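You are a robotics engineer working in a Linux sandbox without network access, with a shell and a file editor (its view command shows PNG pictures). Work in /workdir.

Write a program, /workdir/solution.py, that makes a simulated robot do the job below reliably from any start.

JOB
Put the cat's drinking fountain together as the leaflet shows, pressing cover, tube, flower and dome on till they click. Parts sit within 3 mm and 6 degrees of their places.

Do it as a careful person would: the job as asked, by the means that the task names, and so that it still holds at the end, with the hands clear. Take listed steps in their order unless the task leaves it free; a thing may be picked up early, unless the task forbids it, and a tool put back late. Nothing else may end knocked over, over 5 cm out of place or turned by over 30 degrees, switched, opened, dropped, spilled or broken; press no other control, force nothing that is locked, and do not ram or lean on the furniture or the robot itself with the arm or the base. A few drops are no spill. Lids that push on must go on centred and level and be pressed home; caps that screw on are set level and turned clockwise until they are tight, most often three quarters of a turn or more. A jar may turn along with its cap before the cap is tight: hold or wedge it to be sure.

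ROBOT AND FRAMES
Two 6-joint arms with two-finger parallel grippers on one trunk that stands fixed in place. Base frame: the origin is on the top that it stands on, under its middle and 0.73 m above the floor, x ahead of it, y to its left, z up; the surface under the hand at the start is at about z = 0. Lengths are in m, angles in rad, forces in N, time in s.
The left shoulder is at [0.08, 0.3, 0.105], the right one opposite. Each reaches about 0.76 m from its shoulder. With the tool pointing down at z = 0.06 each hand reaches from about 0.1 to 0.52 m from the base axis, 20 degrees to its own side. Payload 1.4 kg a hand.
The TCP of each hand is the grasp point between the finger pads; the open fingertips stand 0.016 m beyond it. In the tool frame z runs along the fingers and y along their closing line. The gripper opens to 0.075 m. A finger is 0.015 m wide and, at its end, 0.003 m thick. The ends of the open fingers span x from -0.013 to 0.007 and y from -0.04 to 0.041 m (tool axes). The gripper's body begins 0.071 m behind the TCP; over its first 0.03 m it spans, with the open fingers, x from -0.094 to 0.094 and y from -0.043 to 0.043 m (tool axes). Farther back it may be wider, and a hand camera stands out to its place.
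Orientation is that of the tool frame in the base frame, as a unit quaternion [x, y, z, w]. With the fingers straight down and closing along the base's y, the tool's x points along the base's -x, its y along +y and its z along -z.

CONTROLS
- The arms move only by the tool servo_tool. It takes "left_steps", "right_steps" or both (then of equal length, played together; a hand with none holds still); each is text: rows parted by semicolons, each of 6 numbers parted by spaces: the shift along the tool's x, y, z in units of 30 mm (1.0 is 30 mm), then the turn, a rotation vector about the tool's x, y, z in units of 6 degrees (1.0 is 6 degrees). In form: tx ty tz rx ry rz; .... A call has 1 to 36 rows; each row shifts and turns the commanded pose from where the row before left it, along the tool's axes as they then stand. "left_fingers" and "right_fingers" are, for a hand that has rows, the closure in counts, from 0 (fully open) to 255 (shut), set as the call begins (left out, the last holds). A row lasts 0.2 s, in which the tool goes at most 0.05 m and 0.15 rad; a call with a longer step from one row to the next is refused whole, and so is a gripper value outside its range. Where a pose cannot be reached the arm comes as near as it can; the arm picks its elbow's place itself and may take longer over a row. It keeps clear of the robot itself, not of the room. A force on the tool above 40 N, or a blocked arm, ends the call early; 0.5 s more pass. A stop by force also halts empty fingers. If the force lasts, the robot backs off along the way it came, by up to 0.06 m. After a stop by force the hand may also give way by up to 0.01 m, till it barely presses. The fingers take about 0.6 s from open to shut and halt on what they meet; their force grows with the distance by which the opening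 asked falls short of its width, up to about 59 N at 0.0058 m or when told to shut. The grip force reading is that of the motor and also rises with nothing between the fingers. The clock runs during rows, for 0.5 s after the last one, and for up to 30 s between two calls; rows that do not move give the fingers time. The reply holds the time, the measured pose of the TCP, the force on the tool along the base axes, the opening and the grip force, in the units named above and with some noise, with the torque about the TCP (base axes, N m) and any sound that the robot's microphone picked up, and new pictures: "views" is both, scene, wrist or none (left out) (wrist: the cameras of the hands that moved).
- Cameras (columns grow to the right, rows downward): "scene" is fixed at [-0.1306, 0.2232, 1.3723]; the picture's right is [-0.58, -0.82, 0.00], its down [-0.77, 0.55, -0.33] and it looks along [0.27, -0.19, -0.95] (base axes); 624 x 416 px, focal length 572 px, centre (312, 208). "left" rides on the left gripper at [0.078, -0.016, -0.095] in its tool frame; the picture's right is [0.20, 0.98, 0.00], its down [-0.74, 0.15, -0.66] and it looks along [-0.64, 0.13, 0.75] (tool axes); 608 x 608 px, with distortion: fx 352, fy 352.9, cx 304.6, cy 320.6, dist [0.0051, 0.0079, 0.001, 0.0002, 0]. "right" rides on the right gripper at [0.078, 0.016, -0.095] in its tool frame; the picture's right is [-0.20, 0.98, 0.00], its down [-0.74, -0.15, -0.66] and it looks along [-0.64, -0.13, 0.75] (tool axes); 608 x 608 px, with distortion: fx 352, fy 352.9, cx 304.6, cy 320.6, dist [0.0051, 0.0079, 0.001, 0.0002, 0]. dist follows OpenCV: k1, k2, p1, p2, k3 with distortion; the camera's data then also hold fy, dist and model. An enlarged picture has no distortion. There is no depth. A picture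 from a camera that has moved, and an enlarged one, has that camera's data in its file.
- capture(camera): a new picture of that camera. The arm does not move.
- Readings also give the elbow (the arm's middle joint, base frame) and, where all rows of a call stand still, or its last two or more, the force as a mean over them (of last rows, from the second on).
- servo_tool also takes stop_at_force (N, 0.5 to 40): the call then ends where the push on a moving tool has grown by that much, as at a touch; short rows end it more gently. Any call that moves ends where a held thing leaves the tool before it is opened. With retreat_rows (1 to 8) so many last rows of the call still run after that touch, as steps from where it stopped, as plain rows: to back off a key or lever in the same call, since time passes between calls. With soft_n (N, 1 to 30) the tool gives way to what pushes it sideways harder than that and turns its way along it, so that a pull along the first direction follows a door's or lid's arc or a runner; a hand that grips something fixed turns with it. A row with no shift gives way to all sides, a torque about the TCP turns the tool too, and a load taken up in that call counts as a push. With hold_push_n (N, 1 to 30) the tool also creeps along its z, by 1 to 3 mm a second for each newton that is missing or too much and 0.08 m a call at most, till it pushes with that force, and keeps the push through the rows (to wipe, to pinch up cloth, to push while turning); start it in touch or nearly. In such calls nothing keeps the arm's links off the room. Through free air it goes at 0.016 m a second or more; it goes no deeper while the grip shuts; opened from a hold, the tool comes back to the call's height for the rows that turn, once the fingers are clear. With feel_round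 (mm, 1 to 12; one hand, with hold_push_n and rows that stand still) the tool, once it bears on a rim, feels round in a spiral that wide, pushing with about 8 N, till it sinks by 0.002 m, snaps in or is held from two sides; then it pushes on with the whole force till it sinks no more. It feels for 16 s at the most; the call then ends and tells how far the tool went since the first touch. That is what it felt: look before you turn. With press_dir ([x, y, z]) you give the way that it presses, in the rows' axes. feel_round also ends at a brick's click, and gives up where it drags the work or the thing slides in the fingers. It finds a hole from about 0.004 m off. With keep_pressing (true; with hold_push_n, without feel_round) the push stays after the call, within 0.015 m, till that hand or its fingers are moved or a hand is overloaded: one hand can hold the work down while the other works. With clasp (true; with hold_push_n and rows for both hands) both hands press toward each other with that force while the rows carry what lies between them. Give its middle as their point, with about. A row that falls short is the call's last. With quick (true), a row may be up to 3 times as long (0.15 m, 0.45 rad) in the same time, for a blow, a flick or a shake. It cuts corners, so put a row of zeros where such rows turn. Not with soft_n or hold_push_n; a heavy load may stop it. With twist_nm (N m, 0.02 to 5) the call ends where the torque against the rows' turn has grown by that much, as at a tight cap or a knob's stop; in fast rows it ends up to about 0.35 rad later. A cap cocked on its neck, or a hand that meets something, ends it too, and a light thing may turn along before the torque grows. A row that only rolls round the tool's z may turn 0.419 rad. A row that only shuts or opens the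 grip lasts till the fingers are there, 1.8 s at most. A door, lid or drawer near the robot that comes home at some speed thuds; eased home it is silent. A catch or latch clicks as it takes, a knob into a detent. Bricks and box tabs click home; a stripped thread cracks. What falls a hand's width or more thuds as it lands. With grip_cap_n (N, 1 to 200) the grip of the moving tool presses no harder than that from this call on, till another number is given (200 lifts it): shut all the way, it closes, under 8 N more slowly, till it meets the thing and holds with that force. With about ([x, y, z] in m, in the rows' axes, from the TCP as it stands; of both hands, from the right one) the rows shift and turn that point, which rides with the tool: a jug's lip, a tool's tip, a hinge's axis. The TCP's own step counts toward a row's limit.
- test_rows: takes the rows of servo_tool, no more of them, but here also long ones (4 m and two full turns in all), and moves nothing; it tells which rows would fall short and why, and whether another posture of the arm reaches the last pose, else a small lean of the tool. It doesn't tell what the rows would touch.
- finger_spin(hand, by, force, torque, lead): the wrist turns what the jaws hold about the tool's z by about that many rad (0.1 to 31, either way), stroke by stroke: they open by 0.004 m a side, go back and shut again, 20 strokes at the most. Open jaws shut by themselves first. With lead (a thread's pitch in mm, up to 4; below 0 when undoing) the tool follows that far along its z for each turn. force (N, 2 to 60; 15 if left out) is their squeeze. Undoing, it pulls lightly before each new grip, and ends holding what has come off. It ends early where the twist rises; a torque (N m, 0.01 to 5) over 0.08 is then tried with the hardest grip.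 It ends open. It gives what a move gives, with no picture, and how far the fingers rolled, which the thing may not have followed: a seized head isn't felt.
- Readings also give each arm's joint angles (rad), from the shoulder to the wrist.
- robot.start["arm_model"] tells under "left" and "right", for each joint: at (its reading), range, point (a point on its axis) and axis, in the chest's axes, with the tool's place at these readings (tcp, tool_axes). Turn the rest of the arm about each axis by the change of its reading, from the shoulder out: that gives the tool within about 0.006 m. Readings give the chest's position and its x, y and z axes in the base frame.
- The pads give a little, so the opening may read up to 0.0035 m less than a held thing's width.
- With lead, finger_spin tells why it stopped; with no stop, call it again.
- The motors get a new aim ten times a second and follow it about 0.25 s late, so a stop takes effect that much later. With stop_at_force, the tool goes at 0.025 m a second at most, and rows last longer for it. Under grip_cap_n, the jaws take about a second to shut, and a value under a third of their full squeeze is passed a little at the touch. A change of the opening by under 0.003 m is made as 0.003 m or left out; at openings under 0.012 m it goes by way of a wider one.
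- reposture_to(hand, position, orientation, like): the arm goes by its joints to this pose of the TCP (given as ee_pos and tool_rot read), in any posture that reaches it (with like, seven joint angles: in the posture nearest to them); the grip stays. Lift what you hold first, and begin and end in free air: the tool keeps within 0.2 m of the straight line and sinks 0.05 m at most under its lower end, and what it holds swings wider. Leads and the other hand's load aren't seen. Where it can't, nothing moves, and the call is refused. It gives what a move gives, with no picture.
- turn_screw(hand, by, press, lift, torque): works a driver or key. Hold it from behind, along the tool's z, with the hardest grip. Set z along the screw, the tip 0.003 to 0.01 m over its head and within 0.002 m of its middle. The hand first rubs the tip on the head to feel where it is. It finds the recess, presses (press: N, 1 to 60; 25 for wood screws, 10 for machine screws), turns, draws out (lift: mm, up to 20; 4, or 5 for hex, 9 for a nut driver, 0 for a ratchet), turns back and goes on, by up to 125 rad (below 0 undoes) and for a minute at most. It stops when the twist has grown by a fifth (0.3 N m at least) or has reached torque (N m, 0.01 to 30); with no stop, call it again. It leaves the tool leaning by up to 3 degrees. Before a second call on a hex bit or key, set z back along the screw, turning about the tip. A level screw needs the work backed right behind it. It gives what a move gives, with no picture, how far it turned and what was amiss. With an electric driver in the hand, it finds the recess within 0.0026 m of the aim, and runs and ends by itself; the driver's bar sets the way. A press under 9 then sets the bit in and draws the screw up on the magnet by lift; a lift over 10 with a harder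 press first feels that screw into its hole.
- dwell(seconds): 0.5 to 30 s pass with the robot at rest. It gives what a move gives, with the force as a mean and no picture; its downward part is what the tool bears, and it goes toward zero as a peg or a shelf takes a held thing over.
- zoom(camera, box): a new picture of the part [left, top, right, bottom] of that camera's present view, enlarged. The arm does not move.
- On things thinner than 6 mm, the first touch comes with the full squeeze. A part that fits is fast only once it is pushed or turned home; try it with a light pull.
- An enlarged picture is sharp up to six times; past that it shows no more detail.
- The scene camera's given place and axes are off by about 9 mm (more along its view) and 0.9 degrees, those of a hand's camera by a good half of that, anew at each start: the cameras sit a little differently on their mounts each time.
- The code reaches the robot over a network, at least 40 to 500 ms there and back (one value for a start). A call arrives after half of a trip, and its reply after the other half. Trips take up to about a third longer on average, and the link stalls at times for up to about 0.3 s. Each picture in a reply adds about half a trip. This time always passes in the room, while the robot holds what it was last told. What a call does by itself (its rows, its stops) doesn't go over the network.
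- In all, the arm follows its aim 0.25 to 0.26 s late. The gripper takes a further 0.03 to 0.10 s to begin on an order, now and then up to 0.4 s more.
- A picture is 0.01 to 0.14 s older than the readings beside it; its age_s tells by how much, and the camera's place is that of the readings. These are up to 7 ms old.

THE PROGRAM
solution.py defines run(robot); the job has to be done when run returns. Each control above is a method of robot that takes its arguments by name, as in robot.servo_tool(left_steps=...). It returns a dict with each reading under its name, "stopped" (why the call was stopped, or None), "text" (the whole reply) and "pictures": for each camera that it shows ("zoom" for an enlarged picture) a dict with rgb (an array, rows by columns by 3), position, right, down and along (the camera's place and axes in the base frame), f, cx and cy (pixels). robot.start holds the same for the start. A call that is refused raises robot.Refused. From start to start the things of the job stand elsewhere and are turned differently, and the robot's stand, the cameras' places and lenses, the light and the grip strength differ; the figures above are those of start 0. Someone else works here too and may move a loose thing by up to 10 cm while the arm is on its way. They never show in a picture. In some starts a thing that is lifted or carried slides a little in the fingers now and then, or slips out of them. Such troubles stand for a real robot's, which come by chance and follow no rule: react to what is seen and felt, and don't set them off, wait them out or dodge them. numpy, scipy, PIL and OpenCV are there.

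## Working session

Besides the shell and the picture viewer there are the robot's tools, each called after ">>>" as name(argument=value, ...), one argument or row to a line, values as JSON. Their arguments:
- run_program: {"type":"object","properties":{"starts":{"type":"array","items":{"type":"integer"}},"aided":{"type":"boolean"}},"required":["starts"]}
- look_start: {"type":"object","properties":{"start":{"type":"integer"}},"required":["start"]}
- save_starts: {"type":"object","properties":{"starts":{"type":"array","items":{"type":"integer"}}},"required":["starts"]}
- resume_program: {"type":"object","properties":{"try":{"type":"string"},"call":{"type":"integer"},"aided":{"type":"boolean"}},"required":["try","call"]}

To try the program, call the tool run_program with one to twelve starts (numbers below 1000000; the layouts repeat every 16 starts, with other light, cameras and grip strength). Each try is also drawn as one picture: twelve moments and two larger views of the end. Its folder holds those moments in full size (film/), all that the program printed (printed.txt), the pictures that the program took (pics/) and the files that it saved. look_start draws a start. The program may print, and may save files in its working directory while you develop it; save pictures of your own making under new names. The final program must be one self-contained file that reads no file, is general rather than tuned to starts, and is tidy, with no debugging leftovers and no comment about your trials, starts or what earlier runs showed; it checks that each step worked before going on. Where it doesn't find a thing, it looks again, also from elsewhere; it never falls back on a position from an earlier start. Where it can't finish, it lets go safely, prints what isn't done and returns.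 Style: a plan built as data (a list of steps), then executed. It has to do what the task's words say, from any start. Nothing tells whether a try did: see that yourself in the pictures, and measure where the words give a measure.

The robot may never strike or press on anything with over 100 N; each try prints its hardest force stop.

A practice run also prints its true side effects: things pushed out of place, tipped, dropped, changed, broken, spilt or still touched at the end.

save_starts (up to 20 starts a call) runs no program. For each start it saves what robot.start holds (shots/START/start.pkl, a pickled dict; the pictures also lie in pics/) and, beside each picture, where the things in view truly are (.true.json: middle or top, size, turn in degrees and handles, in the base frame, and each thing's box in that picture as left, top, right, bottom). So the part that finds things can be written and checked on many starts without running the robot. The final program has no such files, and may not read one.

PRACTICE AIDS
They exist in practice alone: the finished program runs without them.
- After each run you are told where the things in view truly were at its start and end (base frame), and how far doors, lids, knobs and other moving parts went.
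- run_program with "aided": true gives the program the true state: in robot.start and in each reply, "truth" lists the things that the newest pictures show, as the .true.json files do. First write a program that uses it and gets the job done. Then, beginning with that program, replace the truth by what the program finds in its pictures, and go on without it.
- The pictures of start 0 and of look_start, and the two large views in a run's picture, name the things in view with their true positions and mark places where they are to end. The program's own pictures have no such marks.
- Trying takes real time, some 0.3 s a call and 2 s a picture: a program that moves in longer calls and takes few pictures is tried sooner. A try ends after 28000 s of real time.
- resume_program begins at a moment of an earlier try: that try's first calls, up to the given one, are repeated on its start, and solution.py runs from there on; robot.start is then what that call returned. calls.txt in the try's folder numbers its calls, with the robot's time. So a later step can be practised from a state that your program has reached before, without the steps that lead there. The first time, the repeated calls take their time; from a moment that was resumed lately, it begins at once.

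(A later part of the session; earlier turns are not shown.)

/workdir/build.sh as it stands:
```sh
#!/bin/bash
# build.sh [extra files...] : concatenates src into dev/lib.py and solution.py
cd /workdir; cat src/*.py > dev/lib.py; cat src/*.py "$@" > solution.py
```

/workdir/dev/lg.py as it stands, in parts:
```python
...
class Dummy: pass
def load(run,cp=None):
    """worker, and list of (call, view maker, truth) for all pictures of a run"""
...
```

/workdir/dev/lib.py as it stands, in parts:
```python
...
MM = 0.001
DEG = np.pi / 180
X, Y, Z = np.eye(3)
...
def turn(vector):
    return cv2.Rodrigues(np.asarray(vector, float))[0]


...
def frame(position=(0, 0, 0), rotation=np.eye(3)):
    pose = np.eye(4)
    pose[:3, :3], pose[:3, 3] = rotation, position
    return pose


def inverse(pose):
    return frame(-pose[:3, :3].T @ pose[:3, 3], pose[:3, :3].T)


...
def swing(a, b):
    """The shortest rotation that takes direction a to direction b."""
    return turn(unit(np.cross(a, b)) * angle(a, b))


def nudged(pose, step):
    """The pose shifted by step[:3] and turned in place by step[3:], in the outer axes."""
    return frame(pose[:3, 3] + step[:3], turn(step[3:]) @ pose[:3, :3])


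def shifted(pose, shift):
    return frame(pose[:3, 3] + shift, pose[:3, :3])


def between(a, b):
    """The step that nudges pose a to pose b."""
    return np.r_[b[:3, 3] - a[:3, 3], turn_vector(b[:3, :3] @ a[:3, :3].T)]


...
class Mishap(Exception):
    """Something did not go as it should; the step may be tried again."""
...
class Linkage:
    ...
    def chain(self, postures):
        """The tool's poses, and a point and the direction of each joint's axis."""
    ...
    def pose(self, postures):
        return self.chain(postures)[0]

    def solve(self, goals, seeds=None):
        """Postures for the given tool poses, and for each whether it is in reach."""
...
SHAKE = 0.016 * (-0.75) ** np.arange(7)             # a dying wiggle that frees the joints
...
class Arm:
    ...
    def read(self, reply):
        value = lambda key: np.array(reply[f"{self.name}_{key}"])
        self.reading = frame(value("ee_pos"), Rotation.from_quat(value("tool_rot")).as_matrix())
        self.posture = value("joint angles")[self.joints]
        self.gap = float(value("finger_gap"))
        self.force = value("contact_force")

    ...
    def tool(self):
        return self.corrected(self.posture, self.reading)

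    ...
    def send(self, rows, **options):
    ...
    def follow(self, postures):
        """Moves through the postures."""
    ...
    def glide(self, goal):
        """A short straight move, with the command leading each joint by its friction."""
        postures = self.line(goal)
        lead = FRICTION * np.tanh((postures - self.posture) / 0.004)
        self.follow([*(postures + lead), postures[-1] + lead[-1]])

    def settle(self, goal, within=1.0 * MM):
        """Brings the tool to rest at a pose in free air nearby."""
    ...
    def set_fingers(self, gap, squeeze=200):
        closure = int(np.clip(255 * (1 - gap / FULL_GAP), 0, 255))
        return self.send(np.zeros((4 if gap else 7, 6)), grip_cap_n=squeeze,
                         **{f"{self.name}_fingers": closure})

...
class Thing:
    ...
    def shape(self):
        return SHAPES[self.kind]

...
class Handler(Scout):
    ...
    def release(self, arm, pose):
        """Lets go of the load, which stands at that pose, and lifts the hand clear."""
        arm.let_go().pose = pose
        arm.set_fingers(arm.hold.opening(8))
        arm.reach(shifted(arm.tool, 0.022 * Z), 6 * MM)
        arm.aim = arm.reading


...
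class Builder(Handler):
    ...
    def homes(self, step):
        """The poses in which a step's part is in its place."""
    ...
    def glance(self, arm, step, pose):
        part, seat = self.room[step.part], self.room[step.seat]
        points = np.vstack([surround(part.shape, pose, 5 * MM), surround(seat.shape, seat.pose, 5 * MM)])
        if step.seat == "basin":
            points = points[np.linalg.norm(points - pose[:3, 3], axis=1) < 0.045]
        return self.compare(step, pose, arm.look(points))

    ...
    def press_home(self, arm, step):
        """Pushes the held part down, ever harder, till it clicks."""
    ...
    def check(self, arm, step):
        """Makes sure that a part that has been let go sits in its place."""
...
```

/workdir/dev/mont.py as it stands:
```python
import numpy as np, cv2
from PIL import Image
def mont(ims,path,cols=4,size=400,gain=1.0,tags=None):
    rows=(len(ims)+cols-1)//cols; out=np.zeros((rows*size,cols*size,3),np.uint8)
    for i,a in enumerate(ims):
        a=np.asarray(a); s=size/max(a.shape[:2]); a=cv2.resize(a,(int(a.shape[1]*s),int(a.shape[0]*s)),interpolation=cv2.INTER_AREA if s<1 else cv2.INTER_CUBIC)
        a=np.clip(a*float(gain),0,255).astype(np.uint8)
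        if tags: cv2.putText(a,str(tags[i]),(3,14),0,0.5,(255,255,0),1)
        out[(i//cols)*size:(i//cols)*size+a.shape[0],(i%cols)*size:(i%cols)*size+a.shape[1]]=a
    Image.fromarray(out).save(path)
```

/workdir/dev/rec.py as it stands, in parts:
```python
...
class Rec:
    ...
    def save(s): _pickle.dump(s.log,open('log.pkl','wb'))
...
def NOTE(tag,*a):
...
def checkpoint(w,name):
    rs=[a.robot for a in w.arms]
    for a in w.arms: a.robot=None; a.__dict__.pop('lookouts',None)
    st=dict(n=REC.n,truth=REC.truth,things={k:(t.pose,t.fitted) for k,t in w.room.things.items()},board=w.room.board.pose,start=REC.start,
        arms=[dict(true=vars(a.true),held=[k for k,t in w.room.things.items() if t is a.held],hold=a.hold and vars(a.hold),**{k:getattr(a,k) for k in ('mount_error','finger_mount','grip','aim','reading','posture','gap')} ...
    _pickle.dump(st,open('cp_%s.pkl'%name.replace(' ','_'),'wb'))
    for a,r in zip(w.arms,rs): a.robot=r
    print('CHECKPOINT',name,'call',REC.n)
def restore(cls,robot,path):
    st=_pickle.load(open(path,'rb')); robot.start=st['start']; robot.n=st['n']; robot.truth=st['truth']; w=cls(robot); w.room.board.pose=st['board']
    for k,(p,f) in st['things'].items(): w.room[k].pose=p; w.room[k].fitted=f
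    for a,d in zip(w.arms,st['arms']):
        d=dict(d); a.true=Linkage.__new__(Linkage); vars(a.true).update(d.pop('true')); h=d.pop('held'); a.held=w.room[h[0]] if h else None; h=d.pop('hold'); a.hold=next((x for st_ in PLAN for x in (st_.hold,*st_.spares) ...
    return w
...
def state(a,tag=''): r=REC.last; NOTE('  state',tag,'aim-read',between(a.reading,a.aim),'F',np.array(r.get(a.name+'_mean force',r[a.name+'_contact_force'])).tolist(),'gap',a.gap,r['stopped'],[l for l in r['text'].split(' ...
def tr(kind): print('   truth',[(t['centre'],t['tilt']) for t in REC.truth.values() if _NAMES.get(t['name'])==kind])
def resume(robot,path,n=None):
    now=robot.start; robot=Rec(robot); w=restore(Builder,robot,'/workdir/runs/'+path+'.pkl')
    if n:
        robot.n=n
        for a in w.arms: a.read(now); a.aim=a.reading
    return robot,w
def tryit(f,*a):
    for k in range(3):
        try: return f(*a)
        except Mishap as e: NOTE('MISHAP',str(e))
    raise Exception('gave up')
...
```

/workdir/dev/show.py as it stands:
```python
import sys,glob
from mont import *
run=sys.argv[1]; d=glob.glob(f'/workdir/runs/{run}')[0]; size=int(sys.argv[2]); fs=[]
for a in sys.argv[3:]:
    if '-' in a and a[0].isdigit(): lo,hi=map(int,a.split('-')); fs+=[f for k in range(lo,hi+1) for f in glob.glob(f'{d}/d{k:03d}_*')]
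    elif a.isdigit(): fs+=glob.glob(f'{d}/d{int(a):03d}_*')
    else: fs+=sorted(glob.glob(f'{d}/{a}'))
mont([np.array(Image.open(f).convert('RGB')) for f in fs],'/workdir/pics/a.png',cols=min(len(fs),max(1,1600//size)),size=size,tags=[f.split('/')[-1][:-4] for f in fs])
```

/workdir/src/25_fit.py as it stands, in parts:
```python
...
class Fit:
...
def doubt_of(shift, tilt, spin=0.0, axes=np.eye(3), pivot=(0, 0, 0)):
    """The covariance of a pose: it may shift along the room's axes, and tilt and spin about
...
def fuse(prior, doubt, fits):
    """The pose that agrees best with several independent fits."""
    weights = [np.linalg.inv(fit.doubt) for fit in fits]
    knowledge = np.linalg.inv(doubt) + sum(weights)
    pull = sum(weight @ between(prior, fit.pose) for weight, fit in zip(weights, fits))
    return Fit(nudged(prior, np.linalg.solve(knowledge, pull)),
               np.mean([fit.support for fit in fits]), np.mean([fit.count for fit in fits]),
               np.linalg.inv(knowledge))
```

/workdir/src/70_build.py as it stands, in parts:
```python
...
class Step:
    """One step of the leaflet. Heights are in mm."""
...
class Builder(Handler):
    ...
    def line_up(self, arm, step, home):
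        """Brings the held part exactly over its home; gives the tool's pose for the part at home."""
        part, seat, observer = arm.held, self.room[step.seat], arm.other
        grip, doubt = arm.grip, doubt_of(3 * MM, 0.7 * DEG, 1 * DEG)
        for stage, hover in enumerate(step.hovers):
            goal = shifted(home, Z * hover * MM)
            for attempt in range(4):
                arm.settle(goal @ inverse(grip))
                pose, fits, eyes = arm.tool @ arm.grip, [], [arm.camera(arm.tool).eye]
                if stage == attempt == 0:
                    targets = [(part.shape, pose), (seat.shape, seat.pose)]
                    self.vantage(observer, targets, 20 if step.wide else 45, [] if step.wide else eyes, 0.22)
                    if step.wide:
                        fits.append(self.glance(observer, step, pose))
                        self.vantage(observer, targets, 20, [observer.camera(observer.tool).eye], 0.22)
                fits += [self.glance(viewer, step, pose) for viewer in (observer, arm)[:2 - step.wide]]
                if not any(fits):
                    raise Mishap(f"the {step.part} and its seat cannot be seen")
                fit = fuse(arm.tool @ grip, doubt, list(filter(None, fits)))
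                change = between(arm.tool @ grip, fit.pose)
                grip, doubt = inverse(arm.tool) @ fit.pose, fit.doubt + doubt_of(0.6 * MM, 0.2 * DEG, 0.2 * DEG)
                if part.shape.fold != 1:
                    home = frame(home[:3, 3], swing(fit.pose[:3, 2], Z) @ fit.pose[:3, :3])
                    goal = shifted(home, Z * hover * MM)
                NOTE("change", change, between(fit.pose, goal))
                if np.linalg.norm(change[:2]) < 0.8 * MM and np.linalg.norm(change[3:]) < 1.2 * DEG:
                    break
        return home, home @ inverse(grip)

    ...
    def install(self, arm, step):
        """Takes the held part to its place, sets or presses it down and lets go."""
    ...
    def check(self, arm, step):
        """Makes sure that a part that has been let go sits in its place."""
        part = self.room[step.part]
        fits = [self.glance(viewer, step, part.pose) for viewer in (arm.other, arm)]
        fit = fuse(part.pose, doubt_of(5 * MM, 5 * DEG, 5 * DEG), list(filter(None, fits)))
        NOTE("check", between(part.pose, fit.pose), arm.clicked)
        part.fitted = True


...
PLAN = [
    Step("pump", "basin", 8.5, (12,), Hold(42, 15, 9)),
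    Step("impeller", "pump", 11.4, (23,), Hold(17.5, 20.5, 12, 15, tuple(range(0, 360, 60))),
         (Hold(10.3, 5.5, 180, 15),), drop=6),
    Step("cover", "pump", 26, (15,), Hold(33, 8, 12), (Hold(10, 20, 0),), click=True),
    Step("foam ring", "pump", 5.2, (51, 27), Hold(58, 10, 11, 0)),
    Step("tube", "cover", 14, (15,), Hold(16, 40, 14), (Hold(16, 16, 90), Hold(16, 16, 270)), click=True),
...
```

>>> resume_program(
  try="025_start1",
  call=329,
  aided=true,
)

```text
start 1: the program crashed; ended at 645 s after 39 calls; force stops 0; side effects: wf foam is still touched; picture: runs/028_start1/film.png
truly, at the start (base frame, m): cordless pump middle [0.263, 0.215, 0.024], turned 132.0 degrees; impeller middle [0.241, -0.109, 0.021], turned 37.0 degrees; foam ring middle [0.106, -0.119, 0.01], turned 18.0 degrees; filter dish middle [0.449, 0.222, 0.022], turned -22.0 degrees; carbon filter middle [0.243, 0.307, 0.019], turned 90.0 degrees; carbon filter middle [0.243, -0.337, 0.019], turned -90.0 degrees; drinking plate middle [0.4, -0.225, 0.021], turned -90.0 degrees; impeller cover middle [0.154, -0.246, 0.018], turned 13.0 degrees; riser tube middle [0.129, 0.225, 0.008], turned -100.0 degrees; flower spout middle [0.094, 0.08, 0.013], turned 105.0 degrees; flower dome middle [0.275, -0.22, 0.018], turned 74.0 degrees; fountain leaflet middle [0.632, -0.186, 0.133], turned -91.0 degrees; fountain basin middle [0.375, -0.015, 0.047], turned -90.0 degrees; drying board middle [0.33, -0.015, 0.012], turned -90.0 degrees; linen napkin middle [0.568, -0.602, 0.131], its own corners [[0.735, -0.441, 0.132], [0.431, -0.437, 0.134], [0.413, -0.744, 0.131], [0.718, -0.749, 0.131]], 100% lying open; badge stand leaflet middle [0.175, -0.309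, -0.207], turned -180.0 degrees
truly, at the end (base frame, m): cordless pump middle [0.375, -0.015, 0.032], turned 82.0 degrees; foam ring middle [0.375, -0.014, 0.058], turned 138.0 degrees; filter dish middle [0.449, 0.222, 0.022], turned -22.0 degrees; carbon filter middle [0.243, 0.307, 0.019], turned 90.0 degrees; carbon filter middle [0.243, -0.337, 0.019], turned -90.0 degrees; drinking plate middle [0.4, -0.225, 0.021], turned -90.0 degrees; impeller cover middle [0.375, -0.015, 0.055], turned -95.0 degrees; riser tube middle [0.129, 0.225, 0.008], turned -100.0 degrees; flower spout middle [0.094, 0.08, 0.013], turned 105.0 degrees; flower dome middle [0.275, -0.22, 0.018], turned 74.0 degrees; fountain basin middle [0.375, -0.015, 0.047], turned -90.0 degrees; drying board middle [0.33, -0.015, 0.012], turned -90.0 degrees; fountain leaflet middle [0.632, -0.186, 0.133], turned -91.0 degrees
#335 t572 inspect foam ring sup 0.95 n287 err[ 0.6 -0.8 -0.7] tilt 0.1/0 pic 1
#343 t606 take foam ring sup 0.94 n293 err[0.4 0.2 1.4] tilt 0.5/0 pic 2 [-0.3  1.   2.1 -0.3  0.5 -0. ]
#348 t613 reached [-0.1  0.5  2.6 -0.2  0.  -0.2]
#349 t614 gap 0.056
#351 t616 grip foam ring sup 0.52 n256 err[0.3 0.7 1.7] tilt 0.9/1 pic 3 [-2.   0.7 -1.6  0.1 -0.2 -0. ]
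CHECKPOINT foam held call 351
#354 t625 grip foam ring sup 0.53 n247 err[ 1.9 -0.5  0.3] tilt 1.5/0 pic 4 [-1.7 -0.6  1.2  0.7 -0.3  0. ]
#359 t634 compare right pic 5 0.81 88.5327 0.56 97.6984 [ 2.  -2.5 -0.7] [ 0.2 -0.8  0.3  0.3  0.3  0. ]
#360 t634 compare left pic 6 0.58 251.2834 0.68 84.2416 [ 0.8 -1.7 -0.9] [ 1.5 -2.  -1.4  0.1 -0.5 -0. ]
#360 t634 change [-0.  -0.8  0.2  0.2 -0.1  0. ] [-0.5  0.1 -0.4 -0.2  0.1  0. ]
#364 t642 compare right pic 7 0.78 92.305 0.57 88.3655 [ 2.  -2.3 -0.7] [-0.2 -0.7 -0.5  0.1  0.4 -0. ]
#365 t642 compare left pic 8 0.56 247.7696 0.71 85.5016 [ 0.1 -1.7 -1. ] [-0.  -1.5 -0.9  0.   0.  -0. ]
#365 t642 change [-0.5 -0.2 -0.4 -0.1  0.2 -0. ] [ 0.9  0.9  1.6  0.1 -0.3 -0. ]
#367 t645 compare right pic 9 0.71 72.9708 0.28 26.7231 [ 2.5 -1.1 -2.2] [ 1.2  2.1 -3.2  0.9  0.5  0. ]
#368 t645 compare left pic 10 0.67 231.698 0.35 31.7175 [-0.  -0.4 -0.2] [ 1.2 -2.  -1.8 -0.2 -1.1  0. ]
Traceback (most recent call last):
  File "solution.py", line 2092, in run
    step=PLAN[3]; a=tryit(w.fetch,step); checkpoint(w,'foam held'); w.install(a,step); tr('foam ring'); checkpoint(w,'foam')
                                                                    ~~~~~~~~~^^^^^^^^
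  File "solution.py", line 1974, in install
    home, tool = self.line_up(arm, step, home)
                 ~~~~~~~~~~~~^^^^^^^^^^^^^^^^^
  File "solution.py", line 1946, in line_up
    raise Mishap(f"the {step.part} and its seat cannot be seen")
<run_path>.Mishap: the foam ring and its seat cannot be seen
```

```bash
cd /workdir/dev && python show.py '028_*' 400 7-10
```

```text
(no output)
```

View /workdir/pics/a.png

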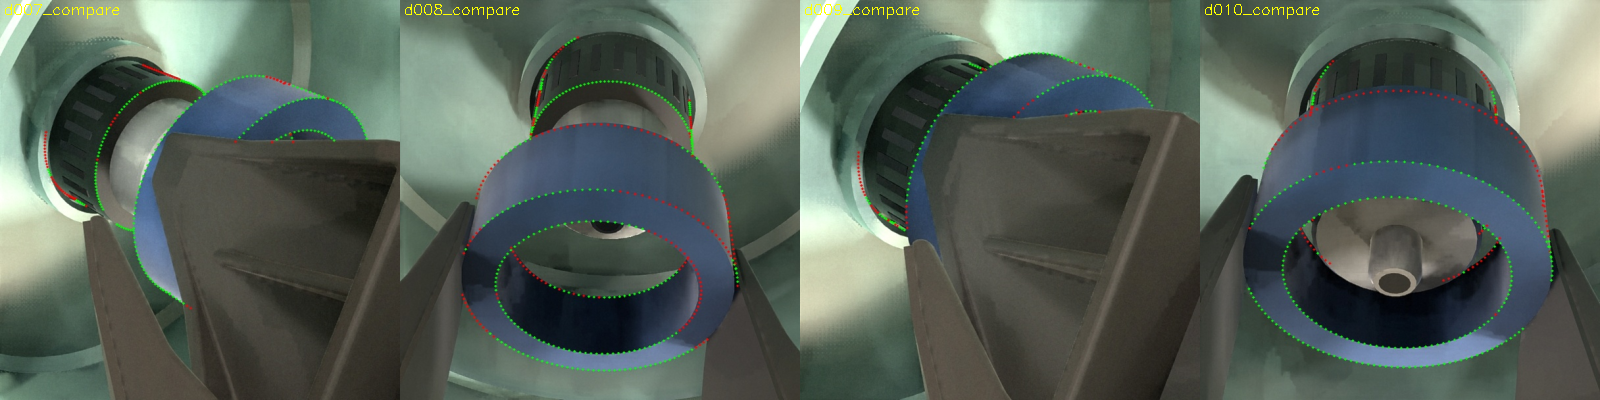

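```bash
cd /workdir && python - <<'E'
p='/workdir/src/70_build.py'; s=open(p).read()
s=s.replace('Step("foam ring", "pump", 5.2,','Step("foam ring", "cover", -20.4,')
s=s.replace('''                if not any(fits):
                    raise Mishap(f"the {step.part} and its seat cannot be seen")
''','''                if not any(fits) and stage == attempt == 0:
                    raise Mishap(f"the {step.part} and its seat cannot be seen")
''')
open(p,'w').write(s)
p='/workdir/src/25_fit.py'; s=open(p).read()
s=s.replace('''    pull = sum(weight @ between(prior, fit.pose) for weight, fit in zip(weights, fits))
    return Fit(nudged(prior, np.linalg.solve(knowledge, pull)),
               np.mean([fit.support for fit in fits]), np.mean([fit.count for fit in fits]),
               np.linalg.inv(knowledge))''','''    pull = sum((weight @ between(prior, fit.pose) for weight, fit in zip(weights, fits)), np.zeros(6))
    return nudged(prior, np.linalg.solve(knowledge, pull)), np.linalg.inv(knowledge)''')
open(p,'w').write(s)
p='/workdir/src/70_build.py'; s=open(p).read()
s=s.replace('''                fit = fuse(arm.tool @ grip, doubt, list(filter(None, fits)))
                change = between(arm.tool @ grip, fit.pose)
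                grip, doubt = inverse(arm.tool) @ fit.pose, fit.doubt + doubt_of(0.6 * MM, 0.2 * DEG, 0.2 * DEG)
                if part.shape.fold != 1:
                    home = frame(home[:3, 3], swing(fit.pose[:3, 2], Z) @ fit.pose[:3, :3])
                    goal = shifted(home, Z * hover * MM)
                NOTE("change", change, between(fit.pose, goal))''','''                pose, doubt = fuse(arm.tool @ grip, doubt, list(filter(None, fits)))
                change = between(arm.tool @ grip, pose)
                grip, doubt = inverse(arm.tool) @ pose, doubt + doubt_of(0.6 * MM, 0.2 * DEG, 0.2 * DEG)
                if part.shape.fold != 1:
                    home = frame(home[:3, 3], swing(pose[:3, 2], Z) @ pose[:3, :3])
                    goal = shifted(home, Z * hover * MM)
                NOTE("change", change, between(pose, goal))''')
s=s.replace('''        fit = fuse(part.pose, doubt_of(5 * MM, 5 * DEG, 5 * DEG), list(filter(None, fits)))
        NOTE("check", between(part.pose, fit.pose), arm.clicked)''','''        pose, _ = fuse(part.pose, doubt_of(5 * MM, 5 * DEG, 5 * DEG), list(filter(None, fits)))
        NOTE("check", between(part.pose, pose), arm.clicked)''')
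open(p,'w').write(s)
E
grep -n "fuse(" src/*; cat > dev/x4.py <<'E'
def run(robot):
    robot,w=resume(robot,'028_start1/cp_foam_held')
    try:
        step=PLAN[3]; a=w.arms[0]; a.hold=step.hold; w.install(a,step); tr('foam ring'); checkpoint(w,'foam')
        step=PLAN[4]; a=tryit(w.fetch,step); checkpoint(w,'tube held'); w.install(a,step); tr('tube'); checkpoint(w,'tube')
    finally: robot.save()
E
./build.sh dev/rec.py dev/x4.py
```

```text
src/25_fit.py:110:def fuse(prior, doubt, fits):
src/70_build.py:163:                pose, doubt = fuse(arm.tool @ grip, doubt, list(filter(None, fits)))
src/70_build.py:206:        pose, _ = fuse(part.pose, doubt_of(5 * MM, 5 * DEG, 5 * DEG), list(filter(None, fits)))
```

>>> resume_program(
  try="028_start1",
  call=351,
  aided=true,
)

```text
start 1: the program ran to its end; ended at 797 s after 100 calls; force stops 0; side effects: wf foam is still touched; picture: runs/029_start1/film.png
truly, at the start (base frame, m): cordless pump middle [0.263, 0.215, 0.024], turned 132.0 degrees; impeller middle [0.241, -0.109, 0.021], turned 37.0 degrees; foam ring middle [0.106, -0.119, 0.01], turned 18.0 degrees; filter dish middle [0.449, 0.222, 0.022], turned -22.0 degrees; carbon filter middle [0.243, 0.307, 0.019], turned 90.0 degrees; carbon filter middle [0.243, -0.337, 0.019], turned -90.0 degrees; drinking plate middle [0.4, -0.225, 0.021], turned -90.0 degrees; impeller cover middle [0.154, -0.246, 0.018], turned 13.0 degrees; riser tube middle [0.129, 0.225, 0.008], turned -100.0 degrees; flower spout middle [0.094, 0.08, 0.013], turned 105.0 degrees; flower dome middle [0.275, -0.22, 0.018], turned 74.0 degrees; fountain leaflet middle [0.632, -0.186, 0.133], turned -91.0 degrees; fountain basin middle [0.375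, -0.015, 0.047], turned -90.0 degrees; drying board middle [0.33, -0.015, 0.012], turned -90.0 degrees; linen napkin middle [0.568, -0.602, 0.131], its own corners [[0.735, -0.441, 0.132], [0.431, -0.437, 0.134], [0.413, -0.744, 0.131], [0.718, -0.749, 0.131]], 100% lying open; badge stand leaflet middle [0.175, -0.309, -0.207], turned -180.0 degrees
truly, at the end (base frame, m): cordless pump middle [0.372, -0.019, 0.037], turned 83.0 degrees; foam ring middle [0.372, -0.02, 0.038], turned 147.0 degrees; filter dish middle [0.449, 0.222, 0.022], turned -22.0 degrees; carbon filter middle [0.243, 0.307, 0.019], turned 90.0 degrees; carbon filter middle [0.243, -0.337, 0.019], turned -90.0 degrees; drinking plate middle [0.4, -0.225, 0.021], turned -90.0 degrees; impeller cover middle [0.368, -0.025, 0.059], turned -94.0 degrees; riser tube middle [0.398, 0.011, 0.046], turned -69.0 degrees; flower spout middle [0.094, 0.08, 0.013], turned 105.0 degrees; flower dome middle [0.275, -0.22, 0.018], turned 74.0 degrees; fountain basin middle [0.375, -0.015, 0.047], turned -90.0 degrees; drying board middle [0.33, -0.015, 0.012], turned -90.0 degrees; fountain leaflet middle [0.632, -0.186, 0.133], turned -91.0 degrees
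 t661 compare left pic 9 0.89 189.5854 0.78 314.8157 [ 1.3 -0.9 -2.1] [ 0.4 -0.4  0.2 -0.4 -0.3  0. ]
#378 t661 check [ 0.2 -0.2  0.5 -0.1 -0.2  0. ] False
   truth [([0.375, -0.015, 0.033], 0)]
CHECKPOINT foam call 378
#385 t675 inspect tube sup 0.90 n221 err[-1.7 -0.2  3.3] tilt 90.7/90 pic 10
#391 t692 take tube sup 0.84 n223 err[-1.   2.5  1.6] tilt 90.4/90 pic 11 [ 0.8  2.8 -2.  -0.1 -0.3 -0.1]
#394 t698 reached [ 0.6 -0.1 -0.7 -0.  -0.1 -0.3]
#395 t701 gap 0.0149
#397 t702 grip tube sup 0.79 n186 err[-0.7  2.   1. ] tilt 87.5/93 pic 12 [-0.7 -0.7  2.3 -0.2 -3.2 -0.1]
#397 t702 meeting [0.25, 0.1, 1.81, 1.16, 0.97, 1.64] [0.69, -0.15, 2.15, 0.2, 0.77, -1.67] 3.6362
#402 t714 grip tube sup 0.77 n188 err[ 0.5 -0.4  1.8] tilt 119.2/62 pic 13 [ 0.7 -0.   1.1 -0.  -0.9  0. ]
#408 t727 take tube sup 0.78 n170 err[-0.5 -2.   0.2] tilt 117.6/62 pic 14 [ 0.1 -2.  -2.2  1.6 -0.2  0.3]
#415 t739 reached [-0.3 -0.8 -0.4 -0.  -0.2  0.1]
#416 t742 gap 0.0151
#419 t745 grip tube sup 0.72 n160 err[-0.2 -1.1 -0.1] tilt 62.8/62 pic 15 [ 0.1  0.7  0.5  0.3 -0.1 -0.1]
CHECKPOINT tube held call 419
#422 t751 grip tube sup 0.70 n142 err[ 0.2 -1.9  1.5] tilt 1.1/1 pic 16 [-0.1 -0.6  0.7 -0.2 -0.   0. ]
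#427 t764 compare left pic 17 0.91 101.4189 0.77 261.7063 [ 0.4 -0.2 -0.6] [ 1.3  0.2  0.1 -0.6  0.2  0. ]
#428 t764 compare right pic 18 0.71 141.5765 0.77 270.0188 [ 1.1 -1.1 -1. ] [ 1.5 -1.2 -0.9  0.  -0.1 -0. ]
#428 t764 change [ 1.4 -1.1 -1.2 -0.2  0.1  0. ] [-1.3  0.6  1.8  0.1 -0.2 -0. ]
#430 t767 compare left pic 19 0.89 102.5131 0.73 260.0236 [ 0.3 -0.3 -0.6] [ 0.6  0.8 -0.5 -0.8  0.1  0. ]
#431 t767 compare right pic 20 0.71 154.5235 0.79 269.6789 [ 0.8 -0.4 -1.2] [ 0.8 -0.5 -1.4 -0.1 -0.1 -0. ]
#431 t767 change [-0.4  0.7 -0.3 -0.  -0.  -0. ] [ 0.3 -0.8  1.6  0.1 -0.2 -0. ]
#432 t768 down [-0.6 -1.6 -9.4 -0.7  1.   0.1] [3.6, 4.5, 6.4]
#434 t773 push 12 False [2.1, 2.6, 12.0]
#435 t776 push 17 False [-1.3, -0.2, 16.2]
#436 t778 push 22 False [-1.5, -1.6, 22.3]
#437 t781 push 26 False [-3.2, -0.8, 24.7]
#438 t783 push 30 False [8.7, 8.5, 15.6]
#439 t786 push 30 False [5.7, 7.0, 27.9]
#444 t791 set [-23.4 -27.2  73.9  -7.6   7.3   0.1] [-2.8, -0.2, 3.3]
#450 t797 compare left pic 21 0.0 0 0.25 29.3829 [-1.1  4.9 -3.7] [-1.1  4.9 -3.7  0.   0.  -0. ]
#451 t797 compare right pic 22 0.39 153.1445 0.27 191.8427 [-2.3  0.1 -1.2] [-8.1  1.4 -1.4 -0.8 -2.6  0. ]
#451 t797 check [ 0.  0.  0.  0.  0. -0.] False
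   truth [([0.398, 0.011, 0.046], 148)]
CHECKPOINT tube call 451
```

```bash
cd /workdir/dev && head -18 ../runs/029_start1/printed.txt | cut -c1-170; python show.py '029_*' 400 9 19 20 22
```

```text
#354 t623 grip foam ring sup 0.61 n253 err[ 2.4 -1.5 -0.7] tilt 1.2/1 pic 1 [-3.  -0.4  2.7  0.1 -1.1  0.1]
#362 t642 compare right pic 2 0.77 108.2532 0.86 167.7102 [ 1.9 -1.1 -0.7] [-0.8  3.4 -0.3  1.4  1.6 -0. ]
#363 t642 compare left pic 3 0.6 254.8946 0.62 152.0639 [ 1.4 -1.7 -1.8] [ 1.2 -1.3 -1.7  0.  -0.   0. ]
#363 t642 change [-1.2  0.4  1.2  0.6  0.6  0. ] [ 0.4  0.8 -0.4 -0.4 -0.5 -0. ]
#368 t652 compare right pic 4 0.78 109.9011 0.87 179.8776 [ 1.9 -1.1 -0.7] [-0.9  2.7 -0.1  1.3  1.4 -0. ]
#369 t652 compare left pic 5 0.6 254.187 0.58 148.2885 [ 0.8 -1.7 -1.8] [ 1.  -1.8 -1.7 -0.1 -0.1 -0. ]
#369 t652 change [-0.2 -0.5  0.   0.   0.  -0. ] [ 0.1  0.4 -1.7  0.1 -0.   0. ]
#371 t655 compare right pic 6 0.79 105.9593 0.47 31.9811 [ 2.6  0.4 -1.4] [ 0.3  4.4 -1.6  1.3  1.7 -0. ]
#372 t655 compare left pic 7 0.67 236.4804 0.77 190.477 [ 1.  -1.1 -1.5] [ 1.4 -1.4 -1.9 -0.1 -0.1  0. ]
#372 t655 change [ 0.6  0.2 -0.4  0.   0.1 -0. ] [-1.3 -0.7  0.8  0.  -0.1 -0. ]
#373 t657 down [-0.3  1.6 -6.8  0.8  0.6 -0.2] [3.2, -3.0, 2.6]
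#374 t658 set [-0.6  2.3 -3.4  0.8  0.8 -0.2] [1.9, -2.5, 1.8]
#377 t661 compare right pic 8 0.5 43.493 0.72 131.3967 [ 1.1 -1.2 -0.1] [ 0.2  0.1  0.3  0.2 -0.1  0. ]
#378 t661 compare left pic 9 0.89 189.5854 0.78 314.8157 [ 1.3 -0.9 -2.1] [ 0.4 -0.4  0.2 -0.4 -0.3  0. ]
#378 t661 check [ 0.2 -0.2  0.5 -0.1 -0.2  0. ] False
   truth [([0.375, -0.015, 0.033], 0)]
CHECKPOINT foam call 378
#385 t675 inspect tube sup 0.90 n221 err[-1.7 -0.2  3.3] tilt 90.7/90 pic 10
```

View /workdir/pics/a.png

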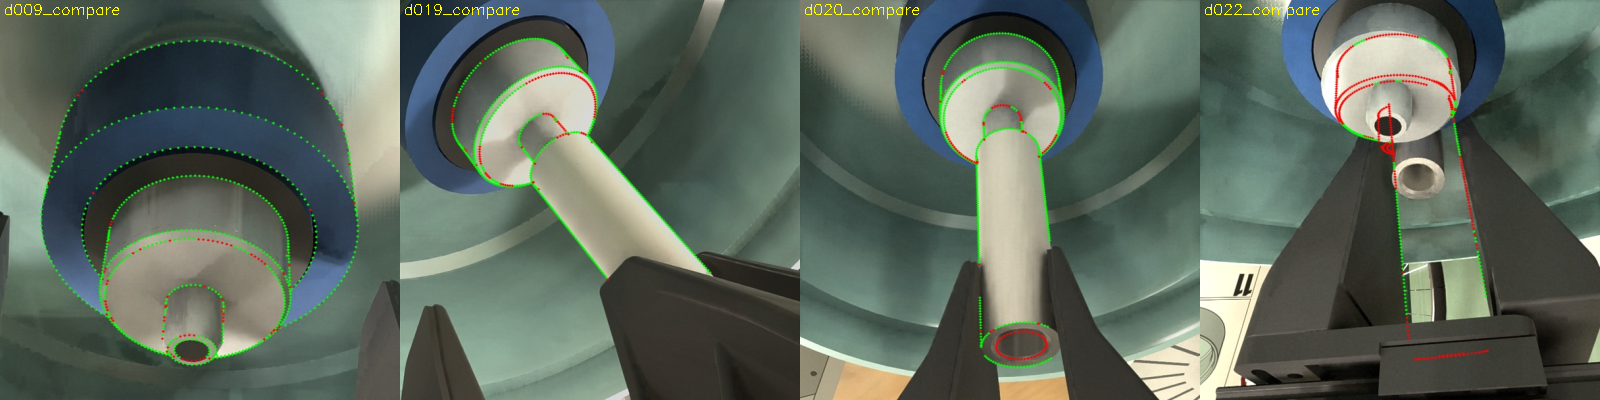

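```bash
cd /workdir
cat > dev/x4.py <<'E'
def run(robot):
    robot,w=resume(robot,'029_start1/cp_tube_held',432)
    try:
        step=PLAN[4]; a=w.arms[1]; t0=a.tool; home=w.homes(step)[0]
        w.glance(a.other,step,shifted(home,Z*.009)); tr('tube'); tr('cover')
        a.set_fingers(0,50)
        r=a.send(np.zeros((5,6)),hold_push_n=12,feel_round=3,press_dir=(-Z@a.tool[:3,:3]).tolist()); NOTE('feel',between(t0,a.tool)); state(a)
        w.glance(a.other,step,home); tr('tube'); tr('cover')
        w.press_home(a,step); NOTE('set',between(t0,a.tool)); w.release(a,home); w.check(a,step); tr('tube'); tr('cover'); checkpoint(w,'tube')
    finally: robot.save()
E
./build.sh dev/rec.py dev/x4.py
```

```text
(no output)
```

>>> resume_program(
  try="029_start1",
  call=432,
  aided=true,
)

```text
start 1: the program ran to its end; ended at 802 s after 18 calls; force stops 0; side effects: none; picture: runs/030_start1/film.png
truly, at the start (base frame, m): cordless pump middle [0.263, 0.215, 0.024], turned 132.0 degrees; impeller middle [0.241, -0.109, 0.021], turned 37.0 degrees; foam ring middle [0.106, -0.119, 0.01], turned 18.0 degrees; filter dish middle [0.449, 0.222, 0.022], turned -22.0 degrees; carbon filter middle [0.243, 0.307, 0.019], turned 90.0 degrees; carbon filter middle [0.243, -0.337, 0.019], turned -90.0 degrees; drinking plate middle [0.4, -0.225, 0.021], turned -90.0 degrees; impeller cover middle [0.154, -0.246, 0.018], turned 13.0 degrees; riser tube middle [0.129, 0.225, 0.008], turned -100.0 degrees; flower spout middle [0.094, 0.08, 0.013], turned 105.0 degrees; flower dome middle [0.275, -0.22, 0.018], turned 74.0 degrees; fountain leaflet middle [0.632, -0.186, 0.133], turned -91.0 degrees; fountain basin middle [0.375, -0.015,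 0.047], turned -90.0 degrees; drying board middle [0.33, -0.015, 0.012], turned -90.0 degrees; linen napkin middle [0.568, -0.602, 0.131], its own corners [[0.735, -0.441, 0.132], [0.431, -0.437, 0.134], [0.413, -0.744, 0.131], [0.718, -0.749, 0.131]], 100% lying open; badge stand leaflet middle [0.175, -0.309, -0.207], turned -180.0 degrees
truly, at the end (base frame, m): cordless pump middle [0.376, -0.014, 0.032], turned 82.0 degrees; foam ring middle [0.376, -0.015, 0.033], turned 139.0 degrees; filter dish middle [0.449, 0.222, 0.022], turned -22.0 degrees; carbon filter middle [0.243, 0.307, 0.019], turned 90.0 degrees; carbon filter middle [0.243, -0.337, 0.019], turned -90.0 degrees; drinking plate middle [0.4, -0.225, 0.021], turned -90.0 degrees; impeller cover middle [0.376, -0.014, 0.055], turned -95.0 degrees; riser tube middle [0.422, 0.014, 0.025], turned -163.0 degrees; flower spout middle [0.094, 0.08, 0.013], turned 105.0 degrees; flower dome middle [0.275, -0.22, 0.018], turned 74.0 degrees; fountain basin middle [0.375, -0.015, 0.047], turned -90.0 degrees; drying board middle [0.33, -0.015, 0.012], turned -90.0 degrees; fountain leaflet middle [0.632, -0.186, 0.133], turned -91.0 degrees
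#433 t0 compare left pic 1 0.81 100.7405 0.8 247.3234 [ 0.2 -0.4 -0.5] [ 0.7  3.   2.  -0.  -0.7  0. ]
   truth [([0.376, -0.013, 0.096], 1)]
   truth [([0.375, -0.015, 0.055], 0)]
#435 t788 feel [-2.2  1.9 -2.4  1.6 -1.9 -1.2]
#435 t788   state  aim-read [ 2.3 -2.   1.8 -1.7  1.9  1.2] F [-1.57, -1.43, 11.1] gap 0.0148 None ["right hand out of reach, approached as far as the arm can: row 5 (row 5: the arm would meet the robot's body; short by 0.0 m and 0.0 rad)", 'the right tool went since the first touch: [-0.0002, 0.0002, 0.0]']
#436 t788 compare left pic 2 0.83 97.8144 0.78 224.418 [-0.8 -1.4 -0.3] [ 1.1  2.8 11.1  0.9 -2.6 -0. ]
   truth [([0.376, -0.013, 0.096], 3)]
   truth [([0.376, -0.014, 0.055], 0)]
#438 t792 push 12 False [0.9, 0.3, 15.4]
#439 t792 push 17 False [-0.3, -0.8, 15.1]
#440 t793 push 22 False [-0.4, -1.2, 15.8]
#441 t794 push 26 False [-0.6, -0.2, 14.4]
#442 t794 push 30 False [-0.8, -0.7, 14.8]
#443 t795 push 30 False [-0.2, 0.1, 15.4]
#444 t796 set [-1.5  2.4 -1.7  1.  -1.2 -0.6]
#449 t802 compare left pic 3 0.1 172.7956 0.86 224.9342 [-0.9 -1.5 -0.5] [ 3.1  0.6 -2.4  2.7  0.5  0. ]
#450 t802 compare right pic 4 0.09 147.1069 0.84 252.2635 [ 1.  -3.  -1.4] [-4.6  0.5 -2.9  1.  -0.2 -0. ]
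#450 t802 check [0. 0. 0. 0. 0. 0.] False
   truth [([0.422, 0.014, 0.025], 90)]
   truth [([0.376, -0.014, 0.055], 0)]
CHECKPOINT tube call 450
```

```bash
cd /workdir && python - <<'E'
import pickle
for run,n0,rng in (('029',351,range(428,441)),('030',432,range(433,441))):
  log=pickle.load(open(f'runs/{run}_start1/log.pkl','rb'))
  for i,(n,kw,r) in enumerate(log):
    if i+n0 in rng and n=='servo_tool': print(run,i+n0,r['right_ee_pos'],r['right_joint angles'],r['right_ft_torque'],[l[-110:] for l in r['text'].split('\n') if 'reach' in l],r['stopped'])
print(r['left_ee_pos'],r['left_joint angles'],r['left_elbow'])
E
```

```text
029 429 [0.3703, -0.0085, 0.1301] [0.749, 0.515, 0.0, 1.145, 1.192, 1.536, -0.082] [0.08, -0.08, -0.01] [] None
029 432 [0.371, -0.0078, 0.1263] [0.749, 0.49, 0.0, 1.201, 1.14, 1.538, -0.08] [-0.08, 0.07, -0.01] [] None
029 433 [0.3709, -0.008, 0.1263] [0.749, 0.483, 0.0, 1.21, 1.131, 1.538, -0.08] [-0.08, 0.1, -0.02] [] None
029 434 [0.3698, -0.0086, 0.1251] [0.75, 0.445, 0.0, 1.276, 1.075, 1.538, -0.08] [-0.22, 0.2, -0.03] [] None
029 435 [0.3694, -0.0093, 0.1245] [0.75, 0.415, 0.0, 1.326, 1.028, 1.538, -0.08] [-0.31, 0.24, 0.0] [] None
029 436 [0.3716, -0.0063, 0.1231] [0.75, 0.394, 0.0, 1.368, 0.972, 1.536, -0.079] [-0.49, 0.37, -0.03] [] None
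029 437 [0.3794, 0.0037, 0.1191] [0.752, 0.384, 0.0, 1.415, 0.873, 1.527, -0.079] [-0.58, 0.53, -0.02] [] None
029 438 [0.3938, 0.0216, 0.0446] [0.756, 0.482, 0.0, 1.58, 0.579, 1.522, -0.072] [-1.74, 1.71, 0.01] [] None
029 439 [0.3946, 0.0204, 0.0457] [0.756, 0.452, 0.0, 1.63, 0.524, 1.534, -0.065] [-2.85, 2.76, -0.13] [] None
029 440 [0.3941, 0.0192, 0.0455] [0.756, 0.469, 0.0, 1.597, 0.567, 1.534, -0.066] [-0.77, 0.71, -0.17] [] None
030 434 [0.3709, -0.0081, 0.1265] [0.749, 0.483, 0.0, 1.21, 1.131, 1.538, -0.08] [-0.15, 0.05, -0.05] [] None
030 435 [0.3687, -0.0059, 0.1247] [0.757, 0.438, 0.0, 1.288, 1.058, 1.546, -0.054] [-0.13, 0.1, 0.06] ["proached as far as the arm can: row 5 (row 5: the arm would meet the robot's body; short by 0.0 m and 0.0 rad)"] None
030 437 [0.3687, -0.0058, 0.1248] [0.757, 0.438, 0.0, 1.288, 1.058, 1.546, -0.054] [-0.15, 0.13, 0.04] [] None
030 438 [0.3689, -0.0055, 0.1246] [0.757, 0.442, 0.0, 1.285, 1.059, 1.545, -0.058] [-0.28, 0.29, -0.01] ["proached as far as the arm can: row 2 (row 2: the arm would meet the robot's body; short by 0.0 m and 0.0 rad)"] None
030 439 [0.3688, -0.0055, 0.1246] [0.757, 0.442, 0.0, 1.285, 1.059, 1.545, -0.058] [-0.24, 0.27, -0.02] ["proached as far as the arm can: row 1 (row 1: the arm would meet the robot's body; short by 0.0 m and 0.0 rad)"] None
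030 440 [0.3688, -0.0055, 0.1245] [0.757, 0.442, 0.0, 1.285, 1.059, 1.545, -0.058] [-0.23, 0.29, -0.07] ["proached as far as the arm can: row 1 (row 1: the arm would meet the robot's body; short by 0.0 m and 0.0 rad)"] NoneTraceback (most recent call last):
  File "<stdin>", line 6, in <module>
KeyError: 'left_ee_pos'
```

View /workdir/runs/030_start1/film.png

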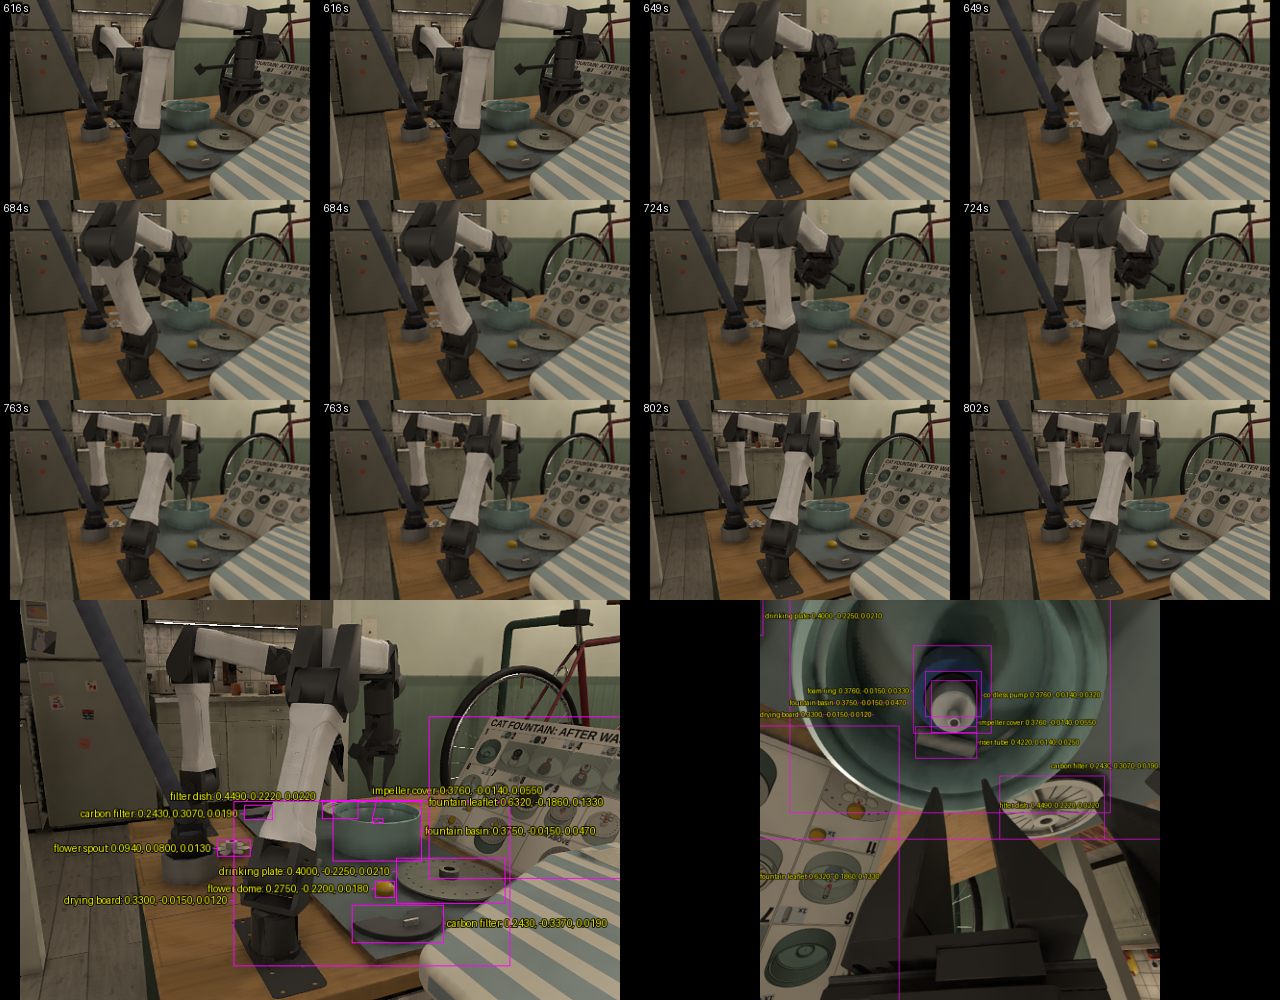

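```bash
cd /workdir/dev && cat > t30.py <<'E'
from lg import *
def rowsof(s): return np.array([[float(x) for x in r.split()] for r in s.split(';')])
log=pickle.load(open(f'/workdir/runs/024_start1/log.pkl','rb')); w=restore(Builder,Dummy(),'/workdir/runs/022_start1/cp_cover_down.pkl')
a=w.arms[0]; aim=a.aim.copy()
for name,kw,r in log[1:]:
    if name!='servo_tool': continue
    for row in rowsof(kw[a.name+'_steps']): aim=aim@frame(row[:3]*.03,turn(row[3:]*6*DEG))
    a.read(r); qc=a.told.solve(aim,a.posture)[0][0]; q=a.told.solve(a.reading,a.posture)[0][0]
    tool,pts,ax=a.told.chain(q); J=np.c_[np.cross(ax,tool[:3,3]-pts),ax]
    print(((qc-q)*1e3).round(),'F',-J[:,:3]@r[a.name+'_contact_force'],'T',-J[:,3:]@r[a.name+'_ft_torque'],'q',a.posture[1:4].round(3)*1000)
print(J[:,:3], ax)
E
python t30.py
```

```text
[  1.  11.  24. -25.  -3.  -1.] F [-0.2  2.6  3.4  2.   0.1  0.1] T [ 0.  -0.1 -0.1 -0.1 -0.1  0. ] q [ 623. 1211. 1052.]
[ -1.  26.  26. -33.  -4.  -1.] F [ 0.2  3.9  4.   1.8 -0.1  0.1] T [-0.  -0.2 -0.2 -0.2 -0.   0. ] q [ 614. 1230. 1035.]
[ -1.  34.  44. -54.  -5.  -3.] F [ 0.1  4.5  4.4  1.7 -0.   0.1] T [ 0.  -0.2 -0.2 -0.2 -0.  -0. ] q [ 607. 1243. 1023.]
[ -1.  53.  40. -58.  -3.  -2.] F [-0.1  5.2  4.1  1.1  0.1  0. ] T [-0.  -0.4 -0.4 -0.4  0.1 -0. ] q [ 595. 1269. 1000.]
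[ -1.  64.  52. -75.  -3.  -2.] F [-0.   6.3  4.8  1.1  0.   0. ] T [-0.  -0.4 -0.4 -0.4  0.1 -0.1] q [ 590. 1279.  990.]
[ -1.  79.  58. -86.  -1.  -4.] F [ 0.3  7.2  5.5  1.2 -0.1  0.1] T [-0.  -0.4 -0.4 -0.4  0.1 -0. ] q [ 581. 1297.  970.]
[ -1.  93.  64. -98.  -3.  -3.] F [ 0.1  8.7  5.6  0.5 -0.   0. ] T [-0.  -0.4 -0.4 -0.4  0.1 -0. ] q [ 572. 1312.  953.]
[  2.  20. -12.   2.   3.  -0.] F [ 0.2 -1.3 -2.5 -1.9 -0.1 -0.1] T [-0.  0.  0.  0.  0.  0.] q [ 620. 1199. 1072.]
[ 2. 19. -8.  1.  3. -0.] F [ 0.2 -1.1 -2.  -1.4 -0.1 -0.1] T [ 0.  0.  0.  0.  0. -0.] q [ 620. 1194. 1075.]
[[-0.3 -0.3 -0. ]
 [-0.   0.  -0.4]
 [-0.2  0.2 -0.3]
 [-0.2  0.2 -0. ]
 [ 0.1  0.1 -0. ]
 [-0.  -0.   0. ]] [[ 0.   0.  -1. ]
 [ 0.7  0.7 -0. ]
 [ 0.7  0.7  0. ]
 [ 0.7  0.7 -0. ]
 [ 0.7 -0.7  0.2]
 [-0.1  0.2  1. ]]
```

```bash
cd /workdir
cat > dev/x4.py <<'E'
def run(robot):
    robot,w=resume(robot,'029_start1/cp_tube_held',431)
    try:
        a=w.arms[1]; a.glide(shifted(a.tool,Z*.015)); a.settle(a.tool); rg=np.random.default_rng(0)
        def q(): return a.told.solve(a.reading,a.posture)[0][0]
        def qc(): return a.told.solve(a.aim,a.posture)[0][0]
        m=np.array([0,0,0,1,1,0.])
        for name,shake in (('none',np.zeros(1)),('s16',SHAKE),('s12',0.012*(-.85)**np.arange(11)),('s25',0.025*(-.8)**np.arange(13))):
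            out=[]
            for k in range(8):
                d=rg.uniform(-.006,.006,6)*m; q0=q(); c=qc()+d
                a.follow([*(c+shake[:,None]*m),c]); out.append((q()-q0-d)*1e3)
            out=np.array(out); print(name,out[:,3].round(1),out[:,4].round(1),np.abs(out[:,[0,1,2,5]]).max(0))
        for k in range(6):
            t0=a.tool@a.grip; q0=q(); c=qc()+np.array([0,.008 if k<4 else -.025,0,0,0,0]); a.follow([c,c]); NOTE('shoulder',between(t0,a.tool@a.grip),((q()-q0)*1e3).round(1).tolist())
    finally: robot.save()
E
./build.sh dev/rec.py dev/x4.py
```

```text
(no output)
```

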